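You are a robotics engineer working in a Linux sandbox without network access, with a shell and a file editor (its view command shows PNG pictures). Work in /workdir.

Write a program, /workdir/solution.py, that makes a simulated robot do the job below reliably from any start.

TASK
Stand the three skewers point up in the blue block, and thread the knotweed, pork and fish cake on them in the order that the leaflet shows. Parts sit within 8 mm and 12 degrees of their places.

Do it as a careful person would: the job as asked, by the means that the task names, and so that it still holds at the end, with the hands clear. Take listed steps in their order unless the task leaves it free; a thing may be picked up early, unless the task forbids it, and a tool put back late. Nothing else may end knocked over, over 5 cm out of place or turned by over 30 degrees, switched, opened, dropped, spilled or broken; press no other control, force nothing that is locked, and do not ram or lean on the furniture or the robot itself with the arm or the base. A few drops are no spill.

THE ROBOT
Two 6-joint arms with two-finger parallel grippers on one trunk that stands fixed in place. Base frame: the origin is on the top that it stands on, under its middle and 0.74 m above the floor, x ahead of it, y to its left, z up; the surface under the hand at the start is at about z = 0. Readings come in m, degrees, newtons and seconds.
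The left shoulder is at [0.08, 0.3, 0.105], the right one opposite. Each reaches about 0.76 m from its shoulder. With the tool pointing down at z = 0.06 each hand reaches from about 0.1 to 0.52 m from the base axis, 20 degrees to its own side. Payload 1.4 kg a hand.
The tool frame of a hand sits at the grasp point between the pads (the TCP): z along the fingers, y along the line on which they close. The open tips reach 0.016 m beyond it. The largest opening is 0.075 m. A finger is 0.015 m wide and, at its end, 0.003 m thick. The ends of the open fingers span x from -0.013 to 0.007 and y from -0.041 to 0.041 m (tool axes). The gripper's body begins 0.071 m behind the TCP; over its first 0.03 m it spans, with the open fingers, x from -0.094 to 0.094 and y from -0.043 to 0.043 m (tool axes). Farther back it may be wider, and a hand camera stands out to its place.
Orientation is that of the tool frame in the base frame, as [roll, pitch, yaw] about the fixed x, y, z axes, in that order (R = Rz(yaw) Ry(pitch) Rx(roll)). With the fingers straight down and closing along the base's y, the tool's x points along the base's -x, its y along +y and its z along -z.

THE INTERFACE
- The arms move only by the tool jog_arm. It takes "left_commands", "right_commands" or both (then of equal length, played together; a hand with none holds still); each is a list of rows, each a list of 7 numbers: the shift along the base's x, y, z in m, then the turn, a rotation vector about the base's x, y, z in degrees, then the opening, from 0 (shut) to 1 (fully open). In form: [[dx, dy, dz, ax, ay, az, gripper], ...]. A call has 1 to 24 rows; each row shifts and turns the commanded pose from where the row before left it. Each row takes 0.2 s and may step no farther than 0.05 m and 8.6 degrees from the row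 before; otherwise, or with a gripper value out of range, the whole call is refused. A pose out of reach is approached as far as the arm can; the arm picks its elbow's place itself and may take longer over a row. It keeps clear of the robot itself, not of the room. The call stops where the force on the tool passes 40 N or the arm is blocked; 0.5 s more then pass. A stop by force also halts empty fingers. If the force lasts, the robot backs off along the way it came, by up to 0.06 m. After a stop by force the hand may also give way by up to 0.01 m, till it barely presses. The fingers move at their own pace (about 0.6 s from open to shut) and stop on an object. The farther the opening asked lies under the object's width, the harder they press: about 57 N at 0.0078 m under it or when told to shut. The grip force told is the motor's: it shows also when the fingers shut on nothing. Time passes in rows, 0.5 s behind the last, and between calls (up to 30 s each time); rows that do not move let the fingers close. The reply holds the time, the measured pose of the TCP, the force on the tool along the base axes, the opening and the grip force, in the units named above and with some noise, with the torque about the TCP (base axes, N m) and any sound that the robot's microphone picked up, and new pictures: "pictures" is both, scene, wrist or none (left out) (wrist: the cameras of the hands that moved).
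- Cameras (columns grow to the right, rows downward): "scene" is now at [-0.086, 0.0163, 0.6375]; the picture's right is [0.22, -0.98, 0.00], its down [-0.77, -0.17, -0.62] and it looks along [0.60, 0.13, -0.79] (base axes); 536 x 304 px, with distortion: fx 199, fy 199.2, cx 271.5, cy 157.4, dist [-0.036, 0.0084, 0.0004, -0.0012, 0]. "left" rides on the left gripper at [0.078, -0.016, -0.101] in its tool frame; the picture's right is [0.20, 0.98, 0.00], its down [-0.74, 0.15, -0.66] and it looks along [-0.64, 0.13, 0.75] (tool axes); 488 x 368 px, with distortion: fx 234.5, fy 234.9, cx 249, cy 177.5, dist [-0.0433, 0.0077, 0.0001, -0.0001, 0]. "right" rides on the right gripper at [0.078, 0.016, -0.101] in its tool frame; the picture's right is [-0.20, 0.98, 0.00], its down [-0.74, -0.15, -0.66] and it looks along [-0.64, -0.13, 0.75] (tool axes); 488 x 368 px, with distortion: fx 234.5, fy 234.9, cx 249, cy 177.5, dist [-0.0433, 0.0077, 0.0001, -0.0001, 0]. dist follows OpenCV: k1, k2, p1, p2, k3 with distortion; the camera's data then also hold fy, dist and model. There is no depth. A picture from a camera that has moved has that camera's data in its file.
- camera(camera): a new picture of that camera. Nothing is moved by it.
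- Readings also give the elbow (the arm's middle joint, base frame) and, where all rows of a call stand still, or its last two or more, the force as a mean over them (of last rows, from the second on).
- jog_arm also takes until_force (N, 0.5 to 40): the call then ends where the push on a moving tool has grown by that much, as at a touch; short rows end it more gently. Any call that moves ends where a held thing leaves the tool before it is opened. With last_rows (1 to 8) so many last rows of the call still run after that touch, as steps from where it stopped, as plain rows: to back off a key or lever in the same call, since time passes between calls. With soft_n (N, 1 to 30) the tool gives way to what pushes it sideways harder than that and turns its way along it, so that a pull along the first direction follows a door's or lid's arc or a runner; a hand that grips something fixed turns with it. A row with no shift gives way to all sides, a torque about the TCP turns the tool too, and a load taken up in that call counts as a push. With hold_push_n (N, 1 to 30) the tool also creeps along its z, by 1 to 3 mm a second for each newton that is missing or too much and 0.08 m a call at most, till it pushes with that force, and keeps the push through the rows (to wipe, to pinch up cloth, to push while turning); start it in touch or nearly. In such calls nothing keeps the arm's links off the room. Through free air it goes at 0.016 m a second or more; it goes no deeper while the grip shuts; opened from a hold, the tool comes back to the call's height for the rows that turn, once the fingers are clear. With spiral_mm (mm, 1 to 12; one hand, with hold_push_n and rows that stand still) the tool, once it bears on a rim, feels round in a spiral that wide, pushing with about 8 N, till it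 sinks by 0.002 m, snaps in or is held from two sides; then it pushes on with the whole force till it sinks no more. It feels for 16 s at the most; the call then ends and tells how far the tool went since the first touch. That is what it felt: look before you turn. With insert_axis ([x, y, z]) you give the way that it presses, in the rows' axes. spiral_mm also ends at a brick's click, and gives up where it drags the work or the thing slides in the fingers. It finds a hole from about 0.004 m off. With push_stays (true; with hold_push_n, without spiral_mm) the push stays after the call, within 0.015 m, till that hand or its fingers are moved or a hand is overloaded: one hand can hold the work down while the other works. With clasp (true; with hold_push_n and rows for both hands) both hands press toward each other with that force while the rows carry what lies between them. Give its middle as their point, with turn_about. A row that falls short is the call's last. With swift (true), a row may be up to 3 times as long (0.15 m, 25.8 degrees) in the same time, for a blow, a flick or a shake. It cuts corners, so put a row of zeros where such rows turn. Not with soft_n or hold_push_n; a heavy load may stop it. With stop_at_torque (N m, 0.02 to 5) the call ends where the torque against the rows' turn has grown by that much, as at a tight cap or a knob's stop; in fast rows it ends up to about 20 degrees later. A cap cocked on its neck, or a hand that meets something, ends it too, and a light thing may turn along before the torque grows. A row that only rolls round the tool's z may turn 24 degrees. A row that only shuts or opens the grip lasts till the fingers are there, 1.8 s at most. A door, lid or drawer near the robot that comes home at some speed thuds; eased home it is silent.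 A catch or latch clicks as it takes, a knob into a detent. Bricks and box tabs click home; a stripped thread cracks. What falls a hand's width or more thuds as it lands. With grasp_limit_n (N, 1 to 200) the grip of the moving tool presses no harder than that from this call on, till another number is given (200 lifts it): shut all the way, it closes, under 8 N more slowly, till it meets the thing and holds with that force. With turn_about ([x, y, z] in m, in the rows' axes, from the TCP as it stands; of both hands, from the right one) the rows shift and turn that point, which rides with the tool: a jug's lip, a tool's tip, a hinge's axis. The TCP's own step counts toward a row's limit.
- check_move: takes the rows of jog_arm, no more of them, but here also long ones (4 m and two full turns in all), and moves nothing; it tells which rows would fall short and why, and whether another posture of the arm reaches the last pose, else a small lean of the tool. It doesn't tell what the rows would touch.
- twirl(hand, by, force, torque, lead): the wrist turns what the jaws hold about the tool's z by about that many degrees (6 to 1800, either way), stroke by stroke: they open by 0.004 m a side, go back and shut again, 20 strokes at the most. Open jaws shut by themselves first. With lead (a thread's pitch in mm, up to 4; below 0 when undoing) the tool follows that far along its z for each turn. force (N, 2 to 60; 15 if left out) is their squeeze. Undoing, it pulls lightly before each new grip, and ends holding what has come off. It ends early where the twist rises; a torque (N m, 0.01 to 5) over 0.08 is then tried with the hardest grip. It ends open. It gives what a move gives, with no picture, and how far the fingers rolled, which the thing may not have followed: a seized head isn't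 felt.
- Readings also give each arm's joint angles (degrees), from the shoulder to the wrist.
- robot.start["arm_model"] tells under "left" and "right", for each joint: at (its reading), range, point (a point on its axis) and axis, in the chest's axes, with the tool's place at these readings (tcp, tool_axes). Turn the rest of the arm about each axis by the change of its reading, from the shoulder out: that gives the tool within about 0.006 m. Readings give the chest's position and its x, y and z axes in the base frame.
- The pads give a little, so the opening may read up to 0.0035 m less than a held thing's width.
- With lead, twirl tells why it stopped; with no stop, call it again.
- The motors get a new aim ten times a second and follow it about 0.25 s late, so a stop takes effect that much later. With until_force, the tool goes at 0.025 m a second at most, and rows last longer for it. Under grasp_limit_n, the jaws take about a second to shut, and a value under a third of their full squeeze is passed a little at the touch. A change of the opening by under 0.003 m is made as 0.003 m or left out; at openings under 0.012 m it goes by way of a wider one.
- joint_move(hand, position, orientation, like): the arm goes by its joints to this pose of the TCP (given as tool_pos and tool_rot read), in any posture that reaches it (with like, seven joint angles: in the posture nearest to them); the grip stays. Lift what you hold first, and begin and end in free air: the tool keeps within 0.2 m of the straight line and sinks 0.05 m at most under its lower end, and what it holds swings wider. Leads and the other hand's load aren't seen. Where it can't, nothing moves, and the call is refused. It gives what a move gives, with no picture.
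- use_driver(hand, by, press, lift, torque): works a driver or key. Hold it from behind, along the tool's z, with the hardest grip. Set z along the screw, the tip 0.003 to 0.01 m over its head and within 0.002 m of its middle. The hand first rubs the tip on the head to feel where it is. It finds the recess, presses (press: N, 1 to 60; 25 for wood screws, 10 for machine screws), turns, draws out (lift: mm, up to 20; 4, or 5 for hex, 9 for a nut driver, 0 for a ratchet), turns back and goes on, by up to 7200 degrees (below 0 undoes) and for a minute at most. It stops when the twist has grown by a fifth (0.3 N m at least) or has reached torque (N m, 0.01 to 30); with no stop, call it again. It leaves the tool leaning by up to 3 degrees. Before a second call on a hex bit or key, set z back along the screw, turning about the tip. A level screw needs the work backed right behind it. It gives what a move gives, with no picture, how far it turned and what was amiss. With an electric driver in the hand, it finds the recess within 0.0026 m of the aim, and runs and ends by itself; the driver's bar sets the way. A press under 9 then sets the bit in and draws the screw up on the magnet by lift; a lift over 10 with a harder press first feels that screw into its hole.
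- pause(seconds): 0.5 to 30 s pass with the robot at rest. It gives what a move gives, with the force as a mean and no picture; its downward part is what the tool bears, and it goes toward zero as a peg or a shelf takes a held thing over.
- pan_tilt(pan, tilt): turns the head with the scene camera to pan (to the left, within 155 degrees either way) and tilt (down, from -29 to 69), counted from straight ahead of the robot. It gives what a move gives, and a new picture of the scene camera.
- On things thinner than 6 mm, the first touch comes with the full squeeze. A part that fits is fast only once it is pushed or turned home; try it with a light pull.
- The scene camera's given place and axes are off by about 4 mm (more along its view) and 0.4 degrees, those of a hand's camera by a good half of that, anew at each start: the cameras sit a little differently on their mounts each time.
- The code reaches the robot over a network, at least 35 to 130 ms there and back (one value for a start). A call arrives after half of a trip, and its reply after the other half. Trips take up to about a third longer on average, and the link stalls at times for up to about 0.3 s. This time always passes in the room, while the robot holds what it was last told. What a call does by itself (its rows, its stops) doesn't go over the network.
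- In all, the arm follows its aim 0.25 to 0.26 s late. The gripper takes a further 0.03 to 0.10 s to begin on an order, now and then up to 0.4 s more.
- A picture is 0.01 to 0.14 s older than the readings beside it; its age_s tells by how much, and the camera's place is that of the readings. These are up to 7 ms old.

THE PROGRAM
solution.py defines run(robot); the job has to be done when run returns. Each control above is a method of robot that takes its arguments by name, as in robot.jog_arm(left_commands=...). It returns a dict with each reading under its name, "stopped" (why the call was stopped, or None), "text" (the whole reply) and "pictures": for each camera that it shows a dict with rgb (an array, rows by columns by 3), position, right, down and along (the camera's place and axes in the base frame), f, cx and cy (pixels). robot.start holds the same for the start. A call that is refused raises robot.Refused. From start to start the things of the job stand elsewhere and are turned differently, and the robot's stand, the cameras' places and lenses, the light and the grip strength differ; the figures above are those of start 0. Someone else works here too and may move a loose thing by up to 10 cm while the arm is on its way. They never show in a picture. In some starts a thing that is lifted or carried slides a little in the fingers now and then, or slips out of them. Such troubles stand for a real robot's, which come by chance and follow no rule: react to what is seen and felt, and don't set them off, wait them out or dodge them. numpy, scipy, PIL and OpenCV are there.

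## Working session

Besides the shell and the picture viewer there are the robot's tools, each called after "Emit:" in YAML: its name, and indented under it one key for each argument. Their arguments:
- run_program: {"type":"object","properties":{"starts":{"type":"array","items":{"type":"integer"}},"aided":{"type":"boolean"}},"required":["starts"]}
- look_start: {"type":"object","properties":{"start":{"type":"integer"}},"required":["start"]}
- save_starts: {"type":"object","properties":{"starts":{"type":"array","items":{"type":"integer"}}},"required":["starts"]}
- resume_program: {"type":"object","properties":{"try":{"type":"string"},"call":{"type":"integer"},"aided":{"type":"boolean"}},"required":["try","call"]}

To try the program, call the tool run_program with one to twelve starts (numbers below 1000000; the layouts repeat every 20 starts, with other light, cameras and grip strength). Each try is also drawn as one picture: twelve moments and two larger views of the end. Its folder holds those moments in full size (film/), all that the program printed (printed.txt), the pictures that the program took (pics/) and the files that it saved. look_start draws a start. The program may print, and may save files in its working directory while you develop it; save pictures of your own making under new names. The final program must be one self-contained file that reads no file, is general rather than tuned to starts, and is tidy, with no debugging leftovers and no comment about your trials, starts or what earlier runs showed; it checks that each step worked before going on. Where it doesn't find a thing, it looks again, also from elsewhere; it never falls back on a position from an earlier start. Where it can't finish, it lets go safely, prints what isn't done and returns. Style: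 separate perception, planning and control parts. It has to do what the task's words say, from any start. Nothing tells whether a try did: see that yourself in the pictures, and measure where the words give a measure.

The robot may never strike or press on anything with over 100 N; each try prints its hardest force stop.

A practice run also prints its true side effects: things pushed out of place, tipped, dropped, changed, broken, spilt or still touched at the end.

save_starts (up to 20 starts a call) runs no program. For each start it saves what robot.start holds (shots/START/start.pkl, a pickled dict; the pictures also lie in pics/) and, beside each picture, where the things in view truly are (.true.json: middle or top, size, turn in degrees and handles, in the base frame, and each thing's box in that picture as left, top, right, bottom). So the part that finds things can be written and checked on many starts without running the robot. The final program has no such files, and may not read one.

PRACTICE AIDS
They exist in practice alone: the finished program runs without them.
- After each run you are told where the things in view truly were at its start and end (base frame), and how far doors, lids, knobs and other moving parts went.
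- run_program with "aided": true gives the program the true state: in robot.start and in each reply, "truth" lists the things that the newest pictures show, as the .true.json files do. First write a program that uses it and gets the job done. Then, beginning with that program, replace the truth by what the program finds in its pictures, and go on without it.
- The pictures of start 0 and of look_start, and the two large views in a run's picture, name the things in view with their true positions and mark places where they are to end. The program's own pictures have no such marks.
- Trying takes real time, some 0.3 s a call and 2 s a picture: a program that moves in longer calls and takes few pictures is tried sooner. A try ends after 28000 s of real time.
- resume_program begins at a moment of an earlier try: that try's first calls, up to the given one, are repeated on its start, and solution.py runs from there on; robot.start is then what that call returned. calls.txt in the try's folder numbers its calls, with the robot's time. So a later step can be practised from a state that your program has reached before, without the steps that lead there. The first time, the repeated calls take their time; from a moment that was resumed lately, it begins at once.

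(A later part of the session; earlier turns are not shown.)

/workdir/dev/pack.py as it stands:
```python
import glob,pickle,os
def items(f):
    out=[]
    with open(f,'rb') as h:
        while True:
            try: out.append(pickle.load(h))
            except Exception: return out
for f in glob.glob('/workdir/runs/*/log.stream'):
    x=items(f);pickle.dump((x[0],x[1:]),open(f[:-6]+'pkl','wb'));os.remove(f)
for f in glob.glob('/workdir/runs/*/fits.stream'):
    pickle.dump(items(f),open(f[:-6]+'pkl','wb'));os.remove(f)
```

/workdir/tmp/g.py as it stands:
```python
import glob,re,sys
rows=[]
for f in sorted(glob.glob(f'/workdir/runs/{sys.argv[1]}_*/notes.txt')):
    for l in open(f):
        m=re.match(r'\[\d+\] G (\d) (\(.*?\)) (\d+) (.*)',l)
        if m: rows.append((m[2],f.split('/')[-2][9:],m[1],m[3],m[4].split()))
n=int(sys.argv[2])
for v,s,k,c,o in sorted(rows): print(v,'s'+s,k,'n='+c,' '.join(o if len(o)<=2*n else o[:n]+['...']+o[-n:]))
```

Emit:
run_program:
  starts: [3,9,12,14,15,16,18,47,25]
  aided: true

```text
start 3: the program ran to its end; ended at 1018 s after 810 calls; force stops 0; side effects: ks pork0 broken; ks pork1 broken; picture: runs/031_start3/film.png
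truly, at the start (base frame, m): blue skewer block middle [0.261, 0.009, 0.02], turned -14.0 degrees; bamboo skewer middle [0.236, 0.212, 0.081], turned -93.0 degrees; bamboo skewer middle [0.286, 0.209, 0.081], turned -93.0 degrees; bamboo skewer middle [0.336, 0.207, 0.081], turned -93.0 degrees; pork roll middle [0.228, -0.148, 0.012], turned -90.0 degrees; pork roll middle [0.228, -0.2, 0.012], turned -90.0 degrees; knotweed ring middle [0.228, 0.365, 0.013], turned -90.0 degrees; knotweed ring middle [0.228, 0.313, 0.013], turned -90.0 degrees; fish cake ring middle [0.292, -0.148, 0.012], turned -90.0 degrees; knotweed ring middle [0.292, 0.417, 0.013], turned -90.0 degrees; pork roll middle [0.228, -0.252, 0.012], turned -90.0 degrees; fish cake ring middle [0.292, -0.2, 0.012], turned -90.0 degrees; knotweed ring middle [0.292, 0.365, 0.013], turned -90.0 degrees; fish cake ring middle [0.267, -0.251, 0.012], turned 89.0 degrees; knotweed ring middle [0.314, 0.313, 0.01], turned 83.0 degrees; skewer holder middle [0.289, 0.209, 0.013], turned -93.0 degrees
truly, at the end (base frame, m): blue skewer block middle [0.261, 0.009, 0.02], turned -14.0 degrees; bamboo skewer middle [0.236, 0.212, 0.081], turned -93.0 degrees; bamboo skewer middle [0.286, 0.209, 0.081], turned -93.0 degrees; bamboo skewer middle [0.336, 0.207, 0.081], turned -93.0 degrees; pork roll middle [0.23, -0.148, 0.012], turned -102.0 degrees; knotweed ring middle [0.228, 0.417, 0.013], turned -90.0 degrees; pork roll middle [0.23, -0.2, 0.012], turned -81.0 degrees; knotweed ring middle [0.228, 0.365, 0.013], turned -90.0 degrees; knotweed ring middle [0.228, 0.313, 0.013], turned -90.0 degrees; fish cake ring middle [0.292, -0.148, 0.012], turned -90.0 degrees; knotweed ring middle [0.292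, 0.417, 0.013], turned -90.0 degrees; pork roll middle [0.231, -0.237, 0.012], turned -129.0 degrees; fish cake ring middle [0.292, -0.2, 0.012], turned -90.0 degrees; knotweed ring middle [0.292, 0.365, 0.013], turned -90.0 degrees; fish cake ring middle [0.267, -0.251, 0.012], turned 89.0 degrees; knotweed ring middle [0.314, 0.313, 0.01], turned 83.0 degrees
[810] Done.
wall 1231 sim 1210 cpu 16 calls 810 pics 16 MB 237

start 9: the program ran to its end; ended at 532 s after 392 calls; force stops 0; side effects: ks pork1 broken; ks pork2 broken; picture: runs/031_start9/film.png
truly, at the start (base frame, m): blue skewer block middle [0.207, -0.006, 0.02], turned -137.0 degrees; bamboo skewer middle [0.199, 0.135, 0.081], turned -86.0 degrees; bamboo skewer middle [0.249, 0.139, 0.081], turned -86.0 degrees; bamboo skewer middle [0.299, 0.143, 0.081], turned -86.0 degrees; pork roll middle [0.228, -0.198, 0.012], turned -90.0 degrees; knotweed ring middle [0.228, 0.367, 0.013], turned -90.0 degrees; pork roll middle [0.228, -0.25, 0.012], turned -90.0 degrees; knotweed ring middle [0.228, 0.315, 0.013], turned -90.0 degrees; knotweed ring middle [0.228, 0.263, 0.013], turned -90.0 degrees; fish cake ring middle [0.292, -0.198, 0.012], turned -90.0 degrees; knotweed ring middle [0.292, 0.367, 0.013], turned -90.0 degrees; pork roll middle [0.23, -0.312, 0.012], turned -102.0 degrees; fish cake ring middle [0.276, -0.257, 0.012], turned 17.0 degrees; knotweed ring middle [0.292, 0.315, 0.013], turned -90.0 degrees; fish cake ring middle [0.292, -0.302, 0.012], turned -90.0 degrees; knotweed ring middle [0.27, 0.282, 0.01], turned 144.0 degrees
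truly, at the end (base frame, m): blue skewer block middle [0.207, -0.006, 0.02], turned -137.0 degrees; bamboo skewer middle [0.199, 0.135, 0.081], turned -86.0 degrees; bamboo skewer middle [0.249, 0.139, 0.081], turned -86.0 degrees; bamboo skewer middle [0.299, 0.143, 0.081], turned -86.0 degrees; pork roll middle [0.245, -0.184, 0.012], turned -114.0 degrees; knotweed ring middle [0.228, 0.367, 0.013], turned -90.0 degrees; pork roll middle [0.23, -0.25, 0.012], turned -92.0 degrees; knotweed ring middle [0.228, 0.315, 0.013], turned -90.0 degrees; knotweed ring middle [0.228, 0.263, 0.013], turned -90.0 degrees; fish cake ring middle [0.292, -0.198, 0.012], turned -90.0 degrees; knotweed ring middle [0.292, 0.367, 0.013], turned -90.0 degrees; pork roll middle [0.232, -0.314, 0.012], turned -129.0 degrees; fish cake ring middle [0.276, -0.257, 0.012], turned 17.0 degrees; knotweed ring middle [0.292, 0.315, 0.013], turned -90.0 degrees; fish cake ring middle [0.292, -0.302, 0.012], turned -90.0 degrees; knotweed ring middle [0.27, 0.282, 0.01], turned 144.0 degrees
[392] Done.
wall 621 sim 604 cpu 15 calls 392 pics 16 MB 236

start 12: the program ran to its end; ended at 1108 s after 847 calls; force stops 0; side effects: ks pork1 broken; picture: runs/031_start12/film.png
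truly, at the start (base frame, m): blue skewer block middle [0.271, -0.018, 0.02], turned -54.0 degrees; bamboo skewer middle [0.225, 0.162, 0.081], turned -100.0 degrees; bamboo skewer middle [0.275, 0.153, 0.081], turned -100.0 degrees; bamboo skewer middle [0.324, 0.144, 0.081], turned -100.0 degrees; pork roll middle [0.228, -0.198, 0.012], turned -90.0 degrees; knotweed ring middle [0.228, 0.367, 0.013], turned -90.0 degrees; pork roll middle [0.228, -0.25, 0.012], turned -90.0 degrees; knotweed ring middle [0.228, 0.315, 0.013], turned -90.0 degrees; knotweed ring middle [0.228, 0.263, 0.013], turned -90.0 degrees; fish cake ring middle [0.292, -0.198, 0.012], turned -90.0 degrees; knotweed ring middle [0.292, 0.367, 0.013], turned -90.0 degrees; pork roll middle [0.228, -0.302, 0.012], turned -90.0 degrees; fish cake ring middle [0.292, -0.25, 0.012], turned -90.0 degrees; knotweed ring middle [0.292, 0.315, 0.013], turned -90.0 degrees; fish cake ring middle [0.294, -0.315, 0.012], turned -14.0 degrees; knotweed ring middle [0.292, 0.263, 0.013], turned -90.0 degrees
truly, at the end (base frame, m): blue skewer block middle [0.271, -0.018, 0.02], turned -54.0 degrees; bamboo skewer middle [0.225, 0.162, 0.081], turned -100.0 degrees; bamboo skewer middle [0.275, 0.153, 0.081], turned -100.0 degrees; bamboo skewer middle [0.324, 0.144, 0.081], turned -100.0 degrees; pork roll middle [0.233, -0.197, 0.012], turned -119.0 degrees; knotweed ring middle [0.228, 0.367, 0.013], turned -90.0 degrees; pork roll middle [0.229, -0.25, 0.012], turned -39.0 degrees; knotweed ring middle [0.228, 0.315, 0.013], turned -90.0 degrees; knotweed ring middle [0.228, 0.263, 0.013], turned -90.0 degrees; fish cake ring middle [0.292, -0.198, 0.012], turned -90.0 degrees; knotweed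 ring middle [0.292, 0.367, 0.013], turned -90.0 degrees; pork roll middle [0.228, -0.302, 0.012], turned -93.0 degrees; fish cake ring middle [0.292, -0.25, 0.012], turned -90.0 degrees; knotweed ring middle [0.292, 0.315, 0.013], turned -90.0 degrees; fish cake ring middle [0.294, -0.315, 0.012], turned -14.0 degrees; knotweed ring middle [0.292, 0.263, 0.013], turned -90.0 degrees
[847] Done.
wall 1427 sim 1406 cpu 17 calls 847 pics 16 MB 237

start 14: the program ran to its end; ended at 822 s after 634 calls; force stops 0; side effects: ks pork0 broken; ks pork1 broken; picture: runs/031_start14/film.png
truly, at the start (base frame, m): blue skewer block middle [0.235, 0.076, 0.02], turned 34.0 degrees; bamboo skewer middle [0.214, 0.212, 0.081], turned -86.0 degrees; bamboo skewer middle [0.264, 0.216, 0.081], turned -86.0 degrees; bamboo skewer middle [0.314, 0.22, 0.081], turned -86.0 degrees; pork roll middle [0.228, -0.148, 0.012], turned -90.0 degrees; pork roll middle [0.228, -0.2, 0.012], turned -90.0 degrees; knotweed ring middle [0.228, 0.365, 0.013], turned -90.0 degrees; knotweed ring middle [0.228, 0.313, 0.013], turned -90.0 degrees; fish cake ring middle [0.292, -0.148, 0.012], turned -90.0 degrees; knotweed ring middle [0.292, 0.417, 0.013], turned -90.0 degrees; pork roll middle [0.228, -0.252, 0.012], turned -90.0 degrees; fish cake ring middle [0.292, -0.2, 0.012], turned -90.0 degrees; knotweed ring middle [0.296, 0.378, 0.01], turned 115.0 degrees; fish cake ring middle [0.292, -0.252, 0.012], turned -90.0 degrees; knotweed ring middle [0.28, 0.311, 0.01], turned 127.0 degrees; skewer holder middle [0.266, 0.216, 0.013], turned -86.0 degrees
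truly, at the end (base frame, m): blue skewer block middle [0.235, 0.076, 0.02], turned 34.0 degrees; bamboo skewer middle [0.214, 0.212, 0.081], turned -86.0 degrees; bamboo skewer middle [0.264, 0.216, 0.081], turned -86.0 degrees; bamboo skewer middle [0.314, 0.22, 0.081], turned -86.0 degrees; pork roll middle [0.232, -0.148, 0.012], turned -125.0 degrees; knotweed ring middle [0.228, 0.417, 0.013], turned -90.0 degrees; pork roll middle [0.23, -0.2, 0.012], turned -49.0 degrees; knotweed ring middle [0.228, 0.365, 0.013], turned -90.0 degrees; knotweed ring middle [0.228, 0.313, 0.013], turned -90.0 degrees; fish cake ring middle [0.292, -0.148, 0.012], turned -90.0 degrees; knotweed ring middle [0.292, 0.417, 0.013], turned -90.0 degrees; pork roll middle [0.227, -0.248, 0.012], turned 47.0 degrees; fish cake ring middle [0.292, -0.2, 0.012], turned -90.0 degrees; knotweed ring middle [0.296, 0.378, 0.01], turned 115.0 degrees; fish cake ring middle [0.292, -0.252, 0.012], turned -90.0 degrees; knotweed ring middle [0.28, 0.311, 0.01], turned 127.0 degrees
[634] Done.
wall 970 sim 949 cpu 16 calls 634 pics 16 MB 239

start 15: the program ran to its end; ended at 634 s after 442 calls; force stops 0; side effects: ks pork1 broken; ks pork2 broken; picture: runs/031_start15/film.png
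truly, at the start (base frame, m): blue skewer block middle [0.211, 0.13, 0.02], turned 171.0 degrees; bamboo skewer middle [0.202, 0.273, 0.081], turned -92.0 degrees; bamboo skewer middle [0.252, 0.272, 0.081], turned -92.0 degrees; bamboo skewer middle [0.302, 0.27, 0.081], turned -92.0 degrees; pork roll middle [0.228, -0.098, 0.012], turned -90.0 degrees; pork roll middle [0.228, -0.15, 0.012], turned -90.0 degrees; knotweed ring middle [0.228, 0.363, 0.013], turned -90.0 degrees; fish cake ring middle [0.292, -0.098, 0.012], turned -90.0 degrees; knotweed ring middle [0.292, 0.467, 0.013], turned -90.0 degrees; pork roll middle [0.228, -0.202, 0.012], turned -90.0 degrees; fish cake ring middle [0.292, -0.15, 0.012], turned -90.0 degrees; fish cake ring middle [0.292, -0.202, 0.012], turned -90.0 degrees; knotweed ring middle [0.265, 0.359, 0.01], turned -168.0 degrees; skewer holder middle [0.254, 0.272, 0.013], turned -92.0 degrees; knotweed ring tray middle [0.26, 0.415, 0.009], turned -90.0 degrees; skewer leaflet middle [0.5, 0.091, 0.133], turned -90.0 degrees
truly, at the end (base frame, m): blue skewer block middle [0.279, 0.125, 0.02], turned 171.0 degrees; bamboo skewer middle [0.202, 0.273, 0.081], turned -92.0 degrees; bamboo skewer middle [0.252, 0.272, 0.081], turned -92.0 degrees; bamboo skewer middle [0.302, 0.27, 0.081], turned -92.0 degrees; pork roll middle [0.227, -0.098, 0.012], turned 20.0 degrees; knotweed ring middle [0.228, 0.467, 0.013], turned -90.0 degrees; pork roll middle [0.223, -0.149, 0.012], turned -77.0 degrees; knotweed ring middle [0.224, 0.428, 0.01], turned -159.0 degrees; knotweed ring middle [0.228, 0.363, 0.013], turned -90.0 degrees; fish cake ring middle [0.292, -0.098, 0.012], turned -90.0 degrees; knotweed ring middle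 [0.292, 0.467, 0.013], turned -90.0 degrees; pork roll middle [0.219, -0.203, 0.012], turned -99.0 degrees; fish cake ring middle [0.292, -0.15, 0.012], turned -90.0 degrees; knotweed ring middle [0.268, 0.432, 0.01], turned 141.0 degrees; fish cake ring middle [0.292, -0.202, 0.012], turned -90.0 degrees; knotweed ring middle [0.265, 0.359, 0.01], turned -168.0 degrees
[20] Setback: the block or the holder is not where it was.
[442] Done.
wall 757 sim 733 cpu 21 calls 442 pics 25 MB 294

start 16: the program ran to its end; ended at 732 s after 558 calls; force stops 0; side effects: ks pork0 broken; ks pork1 broken; ks pork2 broken; picture: runs/031_start16/film.png
truly, at the start (base frame, m): blue skewer block middle [0.279, 0.053, 0.02], turned 66.0 degrees; bamboo skewer middle [0.282, 0.201, 0.081], turned -88.0 degrees; bamboo skewer middle [0.332, 0.203, 0.081], turned -88.0 degrees; bamboo skewer middle [0.382, 0.205, 0.081], turned -88.0 degrees; pork roll middle [0.278, -0.148, 0.012], turned -90.0 degrees; pork roll middle [0.278, -0.2, 0.012], turned -90.0 degrees; knotweed ring middle [0.301, 0.364, 0.01], turned -7.0 degrees; knotweed ring middle [0.278, 0.313, 0.013], turned -90.0 degrees; fish cake ring middle [0.342, -0.148, 0.012], turned -90.0 degrees; knotweed ring middle [0.342, 0.417, 0.013], turned -90.0 degrees; pork roll middle [0.278, -0.252, 0.012], turned -90.0 degrees; fish cake ring middle [0.342, -0.2, 0.012], turned -90.0 degrees; knotweed ring middle [0.342, 0.365, 0.013], turned -90.0 degrees; fish cake ring middle [0.342, -0.252, 0.012], turned -90.0 degrees; knotweed ring middle [0.342, 0.313, 0.013], turned -90.0 degrees; skewer holder middle [0.334, 0.203, 0.013], turned -88.0 degrees
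truly, at the end (base frame, m): blue skewer block middle [0.279, 0.053, 0.02], turned 66.0 degrees; bamboo skewer middle [0.282, 0.201, 0.081], turned -88.0 degrees; bamboo skewer middle [0.332, 0.203, 0.081], turned -88.0 degrees; bamboo skewer middle [0.382, 0.205, 0.081], turned -88.0 degrees; pork roll middle [0.282, -0.148, 0.012], turned -92.0 degrees; knotweed ring middle [0.278, 0.417, 0.013], turned -90.0 degrees; pork roll middle [0.285, -0.2, 0.012], turned -53.0 degrees; knotweed ring middle [0.301, 0.364, 0.01], turned -7.0 degrees; knotweed ring middle [0.278, 0.313, 0.013], turned -90.0 degrees; fish cake ring middle [0.346, -0.145, 0.012], turned -87.0 degrees; knotweed ring middle [0.342, 0.417, 0.013], turned -90.0 degrees; pork roll middle [0.265, -0.248, 0.012], turned -116.0 degrees; fish cake ring middle [0.348, -0.197, 0.012], turned -87.0 degrees; knotweed ring middle [0.342, 0.365, 0.013], turned -90.0 degrees; fish cake ring middle [0.35, -0.248, 0.012], turned -88.0 degrees; knotweed ring middle [0.342, 0.313, 0.013], turned -90.0 degrees
[558] Done.
wall 1001 sim 981 cpu 17 calls 558 pics 16 MB 236

start 18: the program ran to its end; ended at 941 s after 732 calls; force stops 0; side effects: ks pork1 broken; picture: runs/031_start18/film.png
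truly, at the start (base frame, m): blue skewer block middle [0.263, -0.005, 0.02], turned -71.0 degrees; bamboo skewer middle [0.26, 0.146, 0.081], turned -83.0 degrees; bamboo skewer middle [0.31, 0.152, 0.081], turned -83.0 degrees; bamboo skewer middle [0.359, 0.157, 0.081], turned -83.0 degrees; pork roll middle [0.278, -0.198, 0.012], turned -90.0 degrees; knotweed ring middle [0.278, 0.367, 0.013], turned -90.0 degrees; pork roll middle [0.278, -0.25, 0.012], turned -90.0 degrees; knotweed ring middle [0.275, 0.3, 0.01], turned 75.0 degrees; knotweed ring middle [0.278, 0.263, 0.013], turned -90.0 degrees; fish cake ring middle [0.342, -0.198, 0.012], turned -90.0 degrees; knotweed ring middle [0.342, 0.367, 0.013], turned -90.0 degrees; pork roll middle [0.278, -0.302, 0.012], turned -90.0 degrees; fish cake ring middle [0.353, -0.251, 0.012], turned -157.0 degrees; knotweed ring middle [0.342, 0.315, 0.013], turned -90.0 degrees; fish cake ring middle [0.342, -0.302, 0.012], turned -90.0 degrees; knotweed ring middle [0.342, 0.263, 0.013], turned -90.0 degrees
truly, at the end (base frame, m): blue skewer block middle [0.263, -0.005, 0.02], turned -71.0 degrees; bamboo skewer middle [0.26, 0.146, 0.081], turned -83.0 degrees; bamboo skewer middle [0.31, 0.152, 0.081], turned -83.0 degrees; bamboo skewer middle [0.359, 0.157, 0.081], turned -83.0 degrees; pork roll middle [0.285, -0.185, 0.012], turned -101.0 degrees; knotweed ring middle [0.278, 0.367, 0.013], turned -90.0 degrees; pork roll middle [0.28, -0.25, 0.012], turned -92.0 degrees; knotweed ring middle [0.275, 0.3, 0.01], turned 75.0 degrees; knotweed ring middle [0.278, 0.263, 0.013], turned -90.0 degrees; fish cake ring middle [0.342, -0.198, 0.012], turned -90.0 degrees; knotweed ring middle [0.342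, 0.367, 0.013], turned -90.0 degrees; pork roll middle [0.282, -0.302, 0.012], turned -110.0 degrees; fish cake ring middle [0.353, -0.251, 0.012], turned -157.0 degrees; knotweed ring middle [0.342, 0.315, 0.013], turned -90.0 degrees; fish cake ring middle [0.342, -0.302, 0.012], turned -90.0 degrees; knotweed ring middle [0.342, 0.263, 0.013], turned -90.0 degrees
[732] Done.
wall 1115 sim 1091 cpu 18 calls 732 pics 16 MB 237

start 47: the program ran to its end; ended at 604 s after 458 calls; force stops 0; side effects: ks pork1 broken; ks pork2 broken; picture: runs/031_start47/film.png
truly, at the start (base frame, m): blue skewer block middle [0.226, -0.049, 0.02], turned 112.0 degrees; bamboo skewer middle [0.231, 0.1, 0.081], turned -89.0 degrees; bamboo skewer middle [0.281, 0.101, 0.081], turned -89.0 degrees; bamboo skewer middle [0.331, 0.102, 0.081], turned -89.0 degrees; pork roll middle [0.228, -0.248, 0.012], turned -90.0 degrees; knotweed ring middle [0.228, 0.317, 0.013], turned -90.0 degrees; pork roll middle [0.228, -0.3, 0.012], turned -90.0 degrees; knotweed ring middle [0.255, 0.257, 0.01], turned -10.0 degrees; knotweed ring middle [0.228, 0.213, 0.013], turned -90.0 degrees; fish cake ring middle [0.292, -0.248, 0.012], turned -90.0 degrees; knotweed ring middle [0.292, 0.317, 0.013], turned -90.0 degrees; pork roll middle [0.228, -0.352, 0.012], turned -90.0 degrees; fish cake ring middle [0.292, -0.3, 0.012], turned -90.0 degrees; knotweed ring middle [0.292, 0.265, 0.013], turned -90.0 degrees; fish cake ring middle [0.292, -0.352, 0.012], turned -90.0 degrees; knotweed ring middle [0.292, 0.213, 0.013], turned -90.0 degrees
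truly, at the end (base frame, m): blue skewer block middle [0.226, -0.049, 0.02], turned 112.0 degrees; bamboo skewer middle [0.231, 0.1, 0.081], turned -89.0 degrees; bamboo skewer middle [0.281, 0.101, 0.081], turned -89.0 degrees; bamboo skewer middle [0.331, 0.102, 0.081], turned -89.0 degrees; pork roll middle [0.227, -0.247, 0.012], turned -94.0 degrees; knotweed ring middle [0.228, 0.317, 0.013], turned -90.0 degrees; pork roll middle [0.228, -0.3, 0.012], turned -76.0 degrees; knotweed ring middle [0.255, 0.257, 0.01], turned -10.0 degrees; knotweed ring middle [0.228, 0.213, 0.013], turned -90.0 degrees; fish cake ring middle [0.292, -0.248, 0.012], turned -90.0 degrees; knotweed ring middle [0.292, 0.317, 0.013], turned -90.0 degrees; pork roll middle [0.227, -0.352, 0.012], turned -103.0 degrees; fish cake ring middle [0.292, -0.3, 0.012], turned -90.0 degrees; knotweed ring middle [0.292, 0.265, 0.013], turned -90.0 degrees; fish cake ring middle [0.292, -0.352, 0.012], turned -90.0 degrees; knotweed ring middle [0.292, 0.213, 0.013], turned -90.0 degrees
[458] Done.
wall 701 sim 681 cpu 17 calls 458 pics 16 MB 237

start 25: the program ran to its end; ended at 882 s after 690 calls; force stops 0; side effects: ks pork0 broken; ks pork1 broken; picture: runs/031_start25/film.png
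truly, at the start (base frame, m): blue skewer block middle [0.268, -0.089, 0.02], turned 6.0 degrees; bamboo skewer middle [0.284, 0.03, 0.081], turned -88.0 degrees; bamboo skewer middle [0.334, 0.032, 0.081], turned -88.0 degrees; bamboo skewer middle [0.384, 0.034, 0.081], turned -88.0 degrees; pork roll middle [0.278, -0.298, 0.012], turned -90.0 degrees; knotweed ring middle [0.297, 0.27, 0.013], turned -95.0 degrees; pork roll middle [0.278, -0.35, 0.012], turned -90.0 degrees; knotweed ring middle [0.321, 0.224, 0.01], turned -59.0 degrees; knotweed ring middle [0.277, 0.162, 0.01], turned 34.0 degrees; fish cake ring middle [0.342, -0.298, 0.012], turned -90.0 degrees; knotweed ring middle [0.361, 0.264, 0.013], turned -95.0 degrees; pork roll middle [0.278, -0.402, 0.012], turned -90.0 degrees; fish cake ring middle [0.342, -0.35, 0.012], turned -90.0 degrees; knotweed ring middle [0.356, 0.212, 0.013], turned -95.0 degrees; fish cake ring middle [0.332, -0.4, 0.012], turned -177.0 degrees; knotweed ring middle [0.328, 0.157, 0.01], turned 85.0 degrees
truly, at the end (base frame, m): blue skewer block middle [0.268, -0.089, 0.02], turned 6.0 degrees; bamboo skewer middle [0.284, 0.03, 0.081], turned -88.0 degrees; bamboo skewer middle [0.334, 0.032, 0.081], turned -88.0 degrees; bamboo skewer middle [0.384, 0.034, 0.081], turned -88.0 degrees; pork roll middle [0.28, -0.296, 0.012], turned -73.0 degrees; knotweed ring middle [0.297, 0.27, 0.013], turned -95.0 degrees; pork roll middle [0.277, -0.351, 0.012], turned -137.0 degrees; knotweed ring middle [0.321, 0.224, 0.01], turned -59.0 degrees; knotweed ring middle [0.277, 0.162, 0.01], turned 34.0 degrees; fish cake ring middle [0.342, -0.298, 0.012], turned -90.0 degrees; knotweed ring middle [0.361, 0.264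, 0.013], turned -95.0 degrees; pork roll middle [0.259, -0.406, 0.012], turned -87.0 degrees; fish cake ring middle [0.342, -0.35, 0.012], turned -90.0 degrees; knotweed ring middle [0.356, 0.212, 0.013], turned -95.0 degrees; fish cake ring middle [0.332, -0.4, 0.012], turned -177.0 degrees; knotweed ring middle [0.328, 0.157, 0.01], turned 85.0 degrees
[690] Done.
wall 1066 sim 1048 cpu 16 calls 690 pics 16 MB 240
```

```bash
cd /workdir; python3 dev/pack.py; python3 tmp/g.py 031 2 | cut -c1-270; grep -h 'G SET\|Error' runs/031_*/notes.txt; for v in P S L; do echo $v lost $(grep -h "($v)" runs/031_*/notes.txt | grep -o LOST | wc -l) none $(grep -h "($v)" runs/031_*/notes.txt | grep -o NONE | wc -l); done
```

```text
(L) s12 2 n=45 25.0/1.0>25.0/1.1 25.0/0.3,24.1/1.3>24.6/2.6 ... 25.6/1.5>25.4/1.1 25.4/0.1,25.4/0.2,23.7/1.2>23.9/3.2
(L) s14 2 n=45 24.8/5.1>23.5/0.0LOST 24.8/0.7>25.0/2.0 ... 26.0/0.9>26.0/1.4 25.2/0.8>25.2/0.4LOST
(L) s15 0 n=45 25.2/0.7>25.2/0.3 26.4/1.3>26.4/0.7 ... 25.0/1.6>25.0/1.1 25.2/0.9>25.2/1.3
(L) s16 2 n=44 25.5/1.2>25.5/1.0 25.5/0.1,25.5/0.1,23.8/1.8>23.8/2.1 ... 25.8/0.5,25.8/1.1>25.2/0.0LOST 26.3/0.1,24.4/0.0,24.4/0.1,21.8/1.3>22.1/0.1LOSTGONE
(L) s18 0 n=27 25.0/0.5,24.6/2.0>25.0/2.6 25.6/0.0,25.0/2.1>25.0/1.2 ... 25.3/1.2>25.3/1.3 25.3/0.6>25.3/0.3LOSTGONE
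(L) s25 2 n=4 26.5/10.2>25.6/1.6 25.8/0.4,25.0/1.4>25.0/1.3 25.2/1.3>25.2/0.7 25.4/1.6>25.2/0.1LOSTGONE
(L) s3 2 n=18 25.2/1.2>25.2/1.4 25.2/1.6>25.2/0.6 ... 25.5/0.7>25.5/0.4LOST 25.8/0.5,24.8/1.2>24.8/0.3LOSTGONE
(L) s47 0 n=45 25.1/0.9>25.0/0.1LOST 25.2/0.6>25.2/0.7 ... 25.0/0.6>25.0/1.7 25.1/0.1,24.2/1.1>24.5/2.2
(L) s9 0 n=15 25.1/0.0,25.1/0.1,22.6/3.4>25.5/0.1LOST 26.4/0.1,24.5/0.7>24.5/0.9 ... 25.1/1.0>25.1/1.2 25.1/0.1,25.1/0.0,22.8/4.2>22.2/0.1LOSTGONE
(P) s12 0 n=4 26.0/0.0,25.2/1.4>25.2/0.9 26.2/0.0,25.4/1.3>25.4/1.5 26.2/0.0,25.2/0.1,24.4/0.2,23.3/0.3NONE 26.2/0.1,25.2/0.0,24.4/0.1,23.3/0.1NONE
(P) s14 0 n=5 26.2/1.5>26.2/0.7 26.2/0.3,25.4/1.2>25.4/1.2 ... 26.0/0.0,25.0/0.0,23.9/0.0,23.9/0.1NONE 26.0/0.1,25.0/0.1,23.9/0.1,23.9/0.1NONE
(P) s15 1 n=2 26.4/0.4,25.6/0.0,24.6/0.1,23.6/0.1NONE 25.6/0.0,25.6/0.0,24.6/0.0,23.6/0.0NONE
(P) s16 0 n=2 25.5/0.1,25.5/0.1,24.6/0.0,23.5/0.1NONE 25.5/0.1,25.5/0.1,24.6/0.3,23.5/0.1NONE
(P) s18 1 n=35 26.2/0.8>26.2/0.0LOST 24.0/2.2>26.9/0.0LOST ... 25.6/0.0,24.6/0.0,24.6/0.1,23.7/0.4NONE 25.9/0.1,25.0/0.2,25.0/0.0,23.7/0.1NONE
(P) s25 0 n=34 26.0/1.6>26.0/0.2 26.0/0.1,25.4/1.4>25.2/1.4 ... 26.0/0.1,25.2/0.0,24.1/0.0,24.1/0.1NONE 26.0/0.0,25.2/0.1,24.1/0.0,24.1/0.2NONE
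(P) s3 0 n=36 25.8/0.0,25.2/0.8>25.2/1.4 26.2/0.1,25.2/0.6>25.2/0.0LOST ... 25.8/0.1,24.8/0.0,24.8/0.1,24.8/0.0NONE 25.8/0.2,24.8/0.0,24.8/0.1,23.8/0.1NONE
(P) s47 1 n=2 25.8/0.1,24.8/0.1,24.8/0.0,23.9/0.0NONE 25.9/0.0,25.0/0.1,23.9/0.1,23.9/0.1NONE
(P) s9 1 n=9 26.2/0.7>26.2/0.5 26.4/0.5,24.7/0.0,24.7/0.0,23.8/0.1NONE ... 25.8/0.1,24.9/0.1,24.9/0.1,23.8/0.0NONE 25.8/0.1,24.9/0.1,24.9/0.0,23.8/0.4NONE
(S) s12 1 n=43 24.8/1.7,f24.6/0.9>24.6/1.1 26.0/0.8,f26.0/0.6>26.0/0.9 ... 26.2/0.0,25.4/0.1,22.5/0.2NONE 25.4/0.0,25.6/0.4,22.7/0.5NONE
(S) s14 1 n=21 25.6/0.5,25.6/1.0,f25.6/0.1>25.6/1.0 25.6/0.6,f25.6/0.2>25.4/0.2LOST ... 26.0/0.2,23.1/0.3NONE 27.1/0.1,26.2/0.1,25.4/0.0,24.8/0.0,24.1/0.0,23.5/0.1NONE
(S) s15 2 n=6 26.8/0.4,25.8/0.3!,26.0/0.4,26.0/1.2,f26.0/0.3>26.0/1.2 25.6/1.0,f25.6/1.0>25.6/0.9 ... 25.6/0.1,22.6/0.0NONE 25.6/0.0,22.8/0.1NONE
(S) s16 1 n=14 27.2/0.1,26.6/0.0,26.0/0.0,22.4/1.8,f21.0/4.1>21.0/4.1 26.3/0.5,25.2/0.3!,25.5/0.2,25.5/0.7,f25.5/0.7>25.5/0.6 ... 26.6/0.0,23.5/0.1NONE 26.6/0.1,23.5/0.2NONE
(S) s18 2 n=13 26.9/0.0,23.4/2.8,f21.8/2.7!>21.8/2.4 25.9/0.0,22.4/2.3,f22.7/1.7>22.7/2.1 ... 27.2/0.0,26.6/0.0,25.9/0.0,25.3/0.1,25.0/0.2,25.0/0.0,24.3/0.0NONE 27.2/0.0,26.6/0.1,25.6/0.2,25.0/0.0,24.3/0.0,24.0/0.1,24.0/0.0,24.0/0.0NONE
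(S) s25 1 n=27 25.2/0.9,f25.2/1.6>25.2/1.1 25.4/0.5,25.6/0.4,25.6/1.0,f25.6/1.2>25.6/1.3 ... 26.9/0.1,25.8/0.0,25.0/0.1,24.1/0.0,23.3/0.0NONE 26.5/0.0,25.4/0.0,24.8/0.1,23.9/0.1,23.3/0.0NONE
(S) s3 1 n=26 26.9/0.1,26.2/0.1,25.5/0.1,24.5/0.1,22.8/1.6,f22.4/2.2>22.8/2.0 24.8/1.3,f24.8/1.4>24.8/2.2 ... 26.9/0.1,23.8/0.1,22.4/0.4NONE 26.9/0.0,26.2/0.1,25.5/0.1,24.8/0.0,24.1/0.2,23.8/0.0,23.8/0.1NONE
(S) s47 2 n=4 26.8/0.0,26.3/0.0,23.5/1.4,f23.4/0.1>23.4/0.1LOST 25.2/0.1,22.4/1.6,f22.6/1.4>22.6/0.9 NONE NONE
(S) s9 2 n=11 26.8/0.2,24.1/2.1,f24.1/1.5>24.3/3.1 27.0/0.1,26.4/0.0,25.8/0.2,23.2/2.1,f23.2/1.5>23.2/1.9 ... 27.0/0.2,23.9/0.1,23.4/0.0NONE 26.2/0.1,25.3/0.1,24.3/0.0,23.4/0.2NONE
P lost 17 none 23
S lost 16 none 31
L lost 30 none 0
```

```bash
cd /workdir; ls; ls dev dev/src; wc -l dev/src/*; cat solution.py | head -20; cat tmp/g.py
```

```text
dev
pics
runs
shots
solution.py
start0
tmp
dev:
__pycache__
a1.py
a2.py
boxfit.py
build.py
cam.py
cases.py
dry.py
ed.py
feas.py
feas2.py
full.py
fv.py
grip3.py
grips.py
inno.py
ins.py
jumps.py
kin.py
load.py
mont.py
mv.py
pack.py
pork.py
pork2.py
pp.py
pv.py
replay.py
sol.py
src
t_col.py
t_held.py
t_leaf.py
t_rings.py
t_rings2.py
t_scene.py
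t_survey.py
t_twist.py
t_twist2.py
t_twist3.py
t_twist4.py
tr.py
twist_data.py
v1.py
v2.py
v3.py
wrap.py
x1.py
x10.py
x11.py
x12.py
x13.py
x14.py
x15.py
x2.py
x3.py
x4.py
x5.py
x6.py
x7.py
x8.py
x9.py
xbase.py

dev/src:
00_head.py
05_body.py
10_vision.py
20_world.py
30_plan.py
40_hand.py
50_job.py
   281 dev/src/00_head.py
    46 dev/src/05_body.py
   649 dev/src/10_vision.py
   317 dev/src/20_world.py
   536 dev/src/30_plan.py
   157 dev/src/40_hand.py
   493 dev/src/50_job.py
  2479 total
import sys
sys.path.insert(0,'/workdir/dev')
from x15 import run
import glob,re,sys
rows=[]
for f in sorted(glob.glob(f'/workdir/runs/{sys.argv[1]}_*/notes.txt')):
    for l in open(f):
        m=re.match(r'\[\d+\] G (\d) (\(.*?\)) (\d+) (.*)',l)
        if m: rows.append((m[2],f.split('/')[-2][9:],m[1],m[3],m[4].split()))
n=int(sys.argv[2])
for v,s,k,c,o in sorted(rows): print(v,'s'+s,k,'n='+c,' '.join(o if len(o)<=2*n else o[:n]+['...']+o[-n:]))
```

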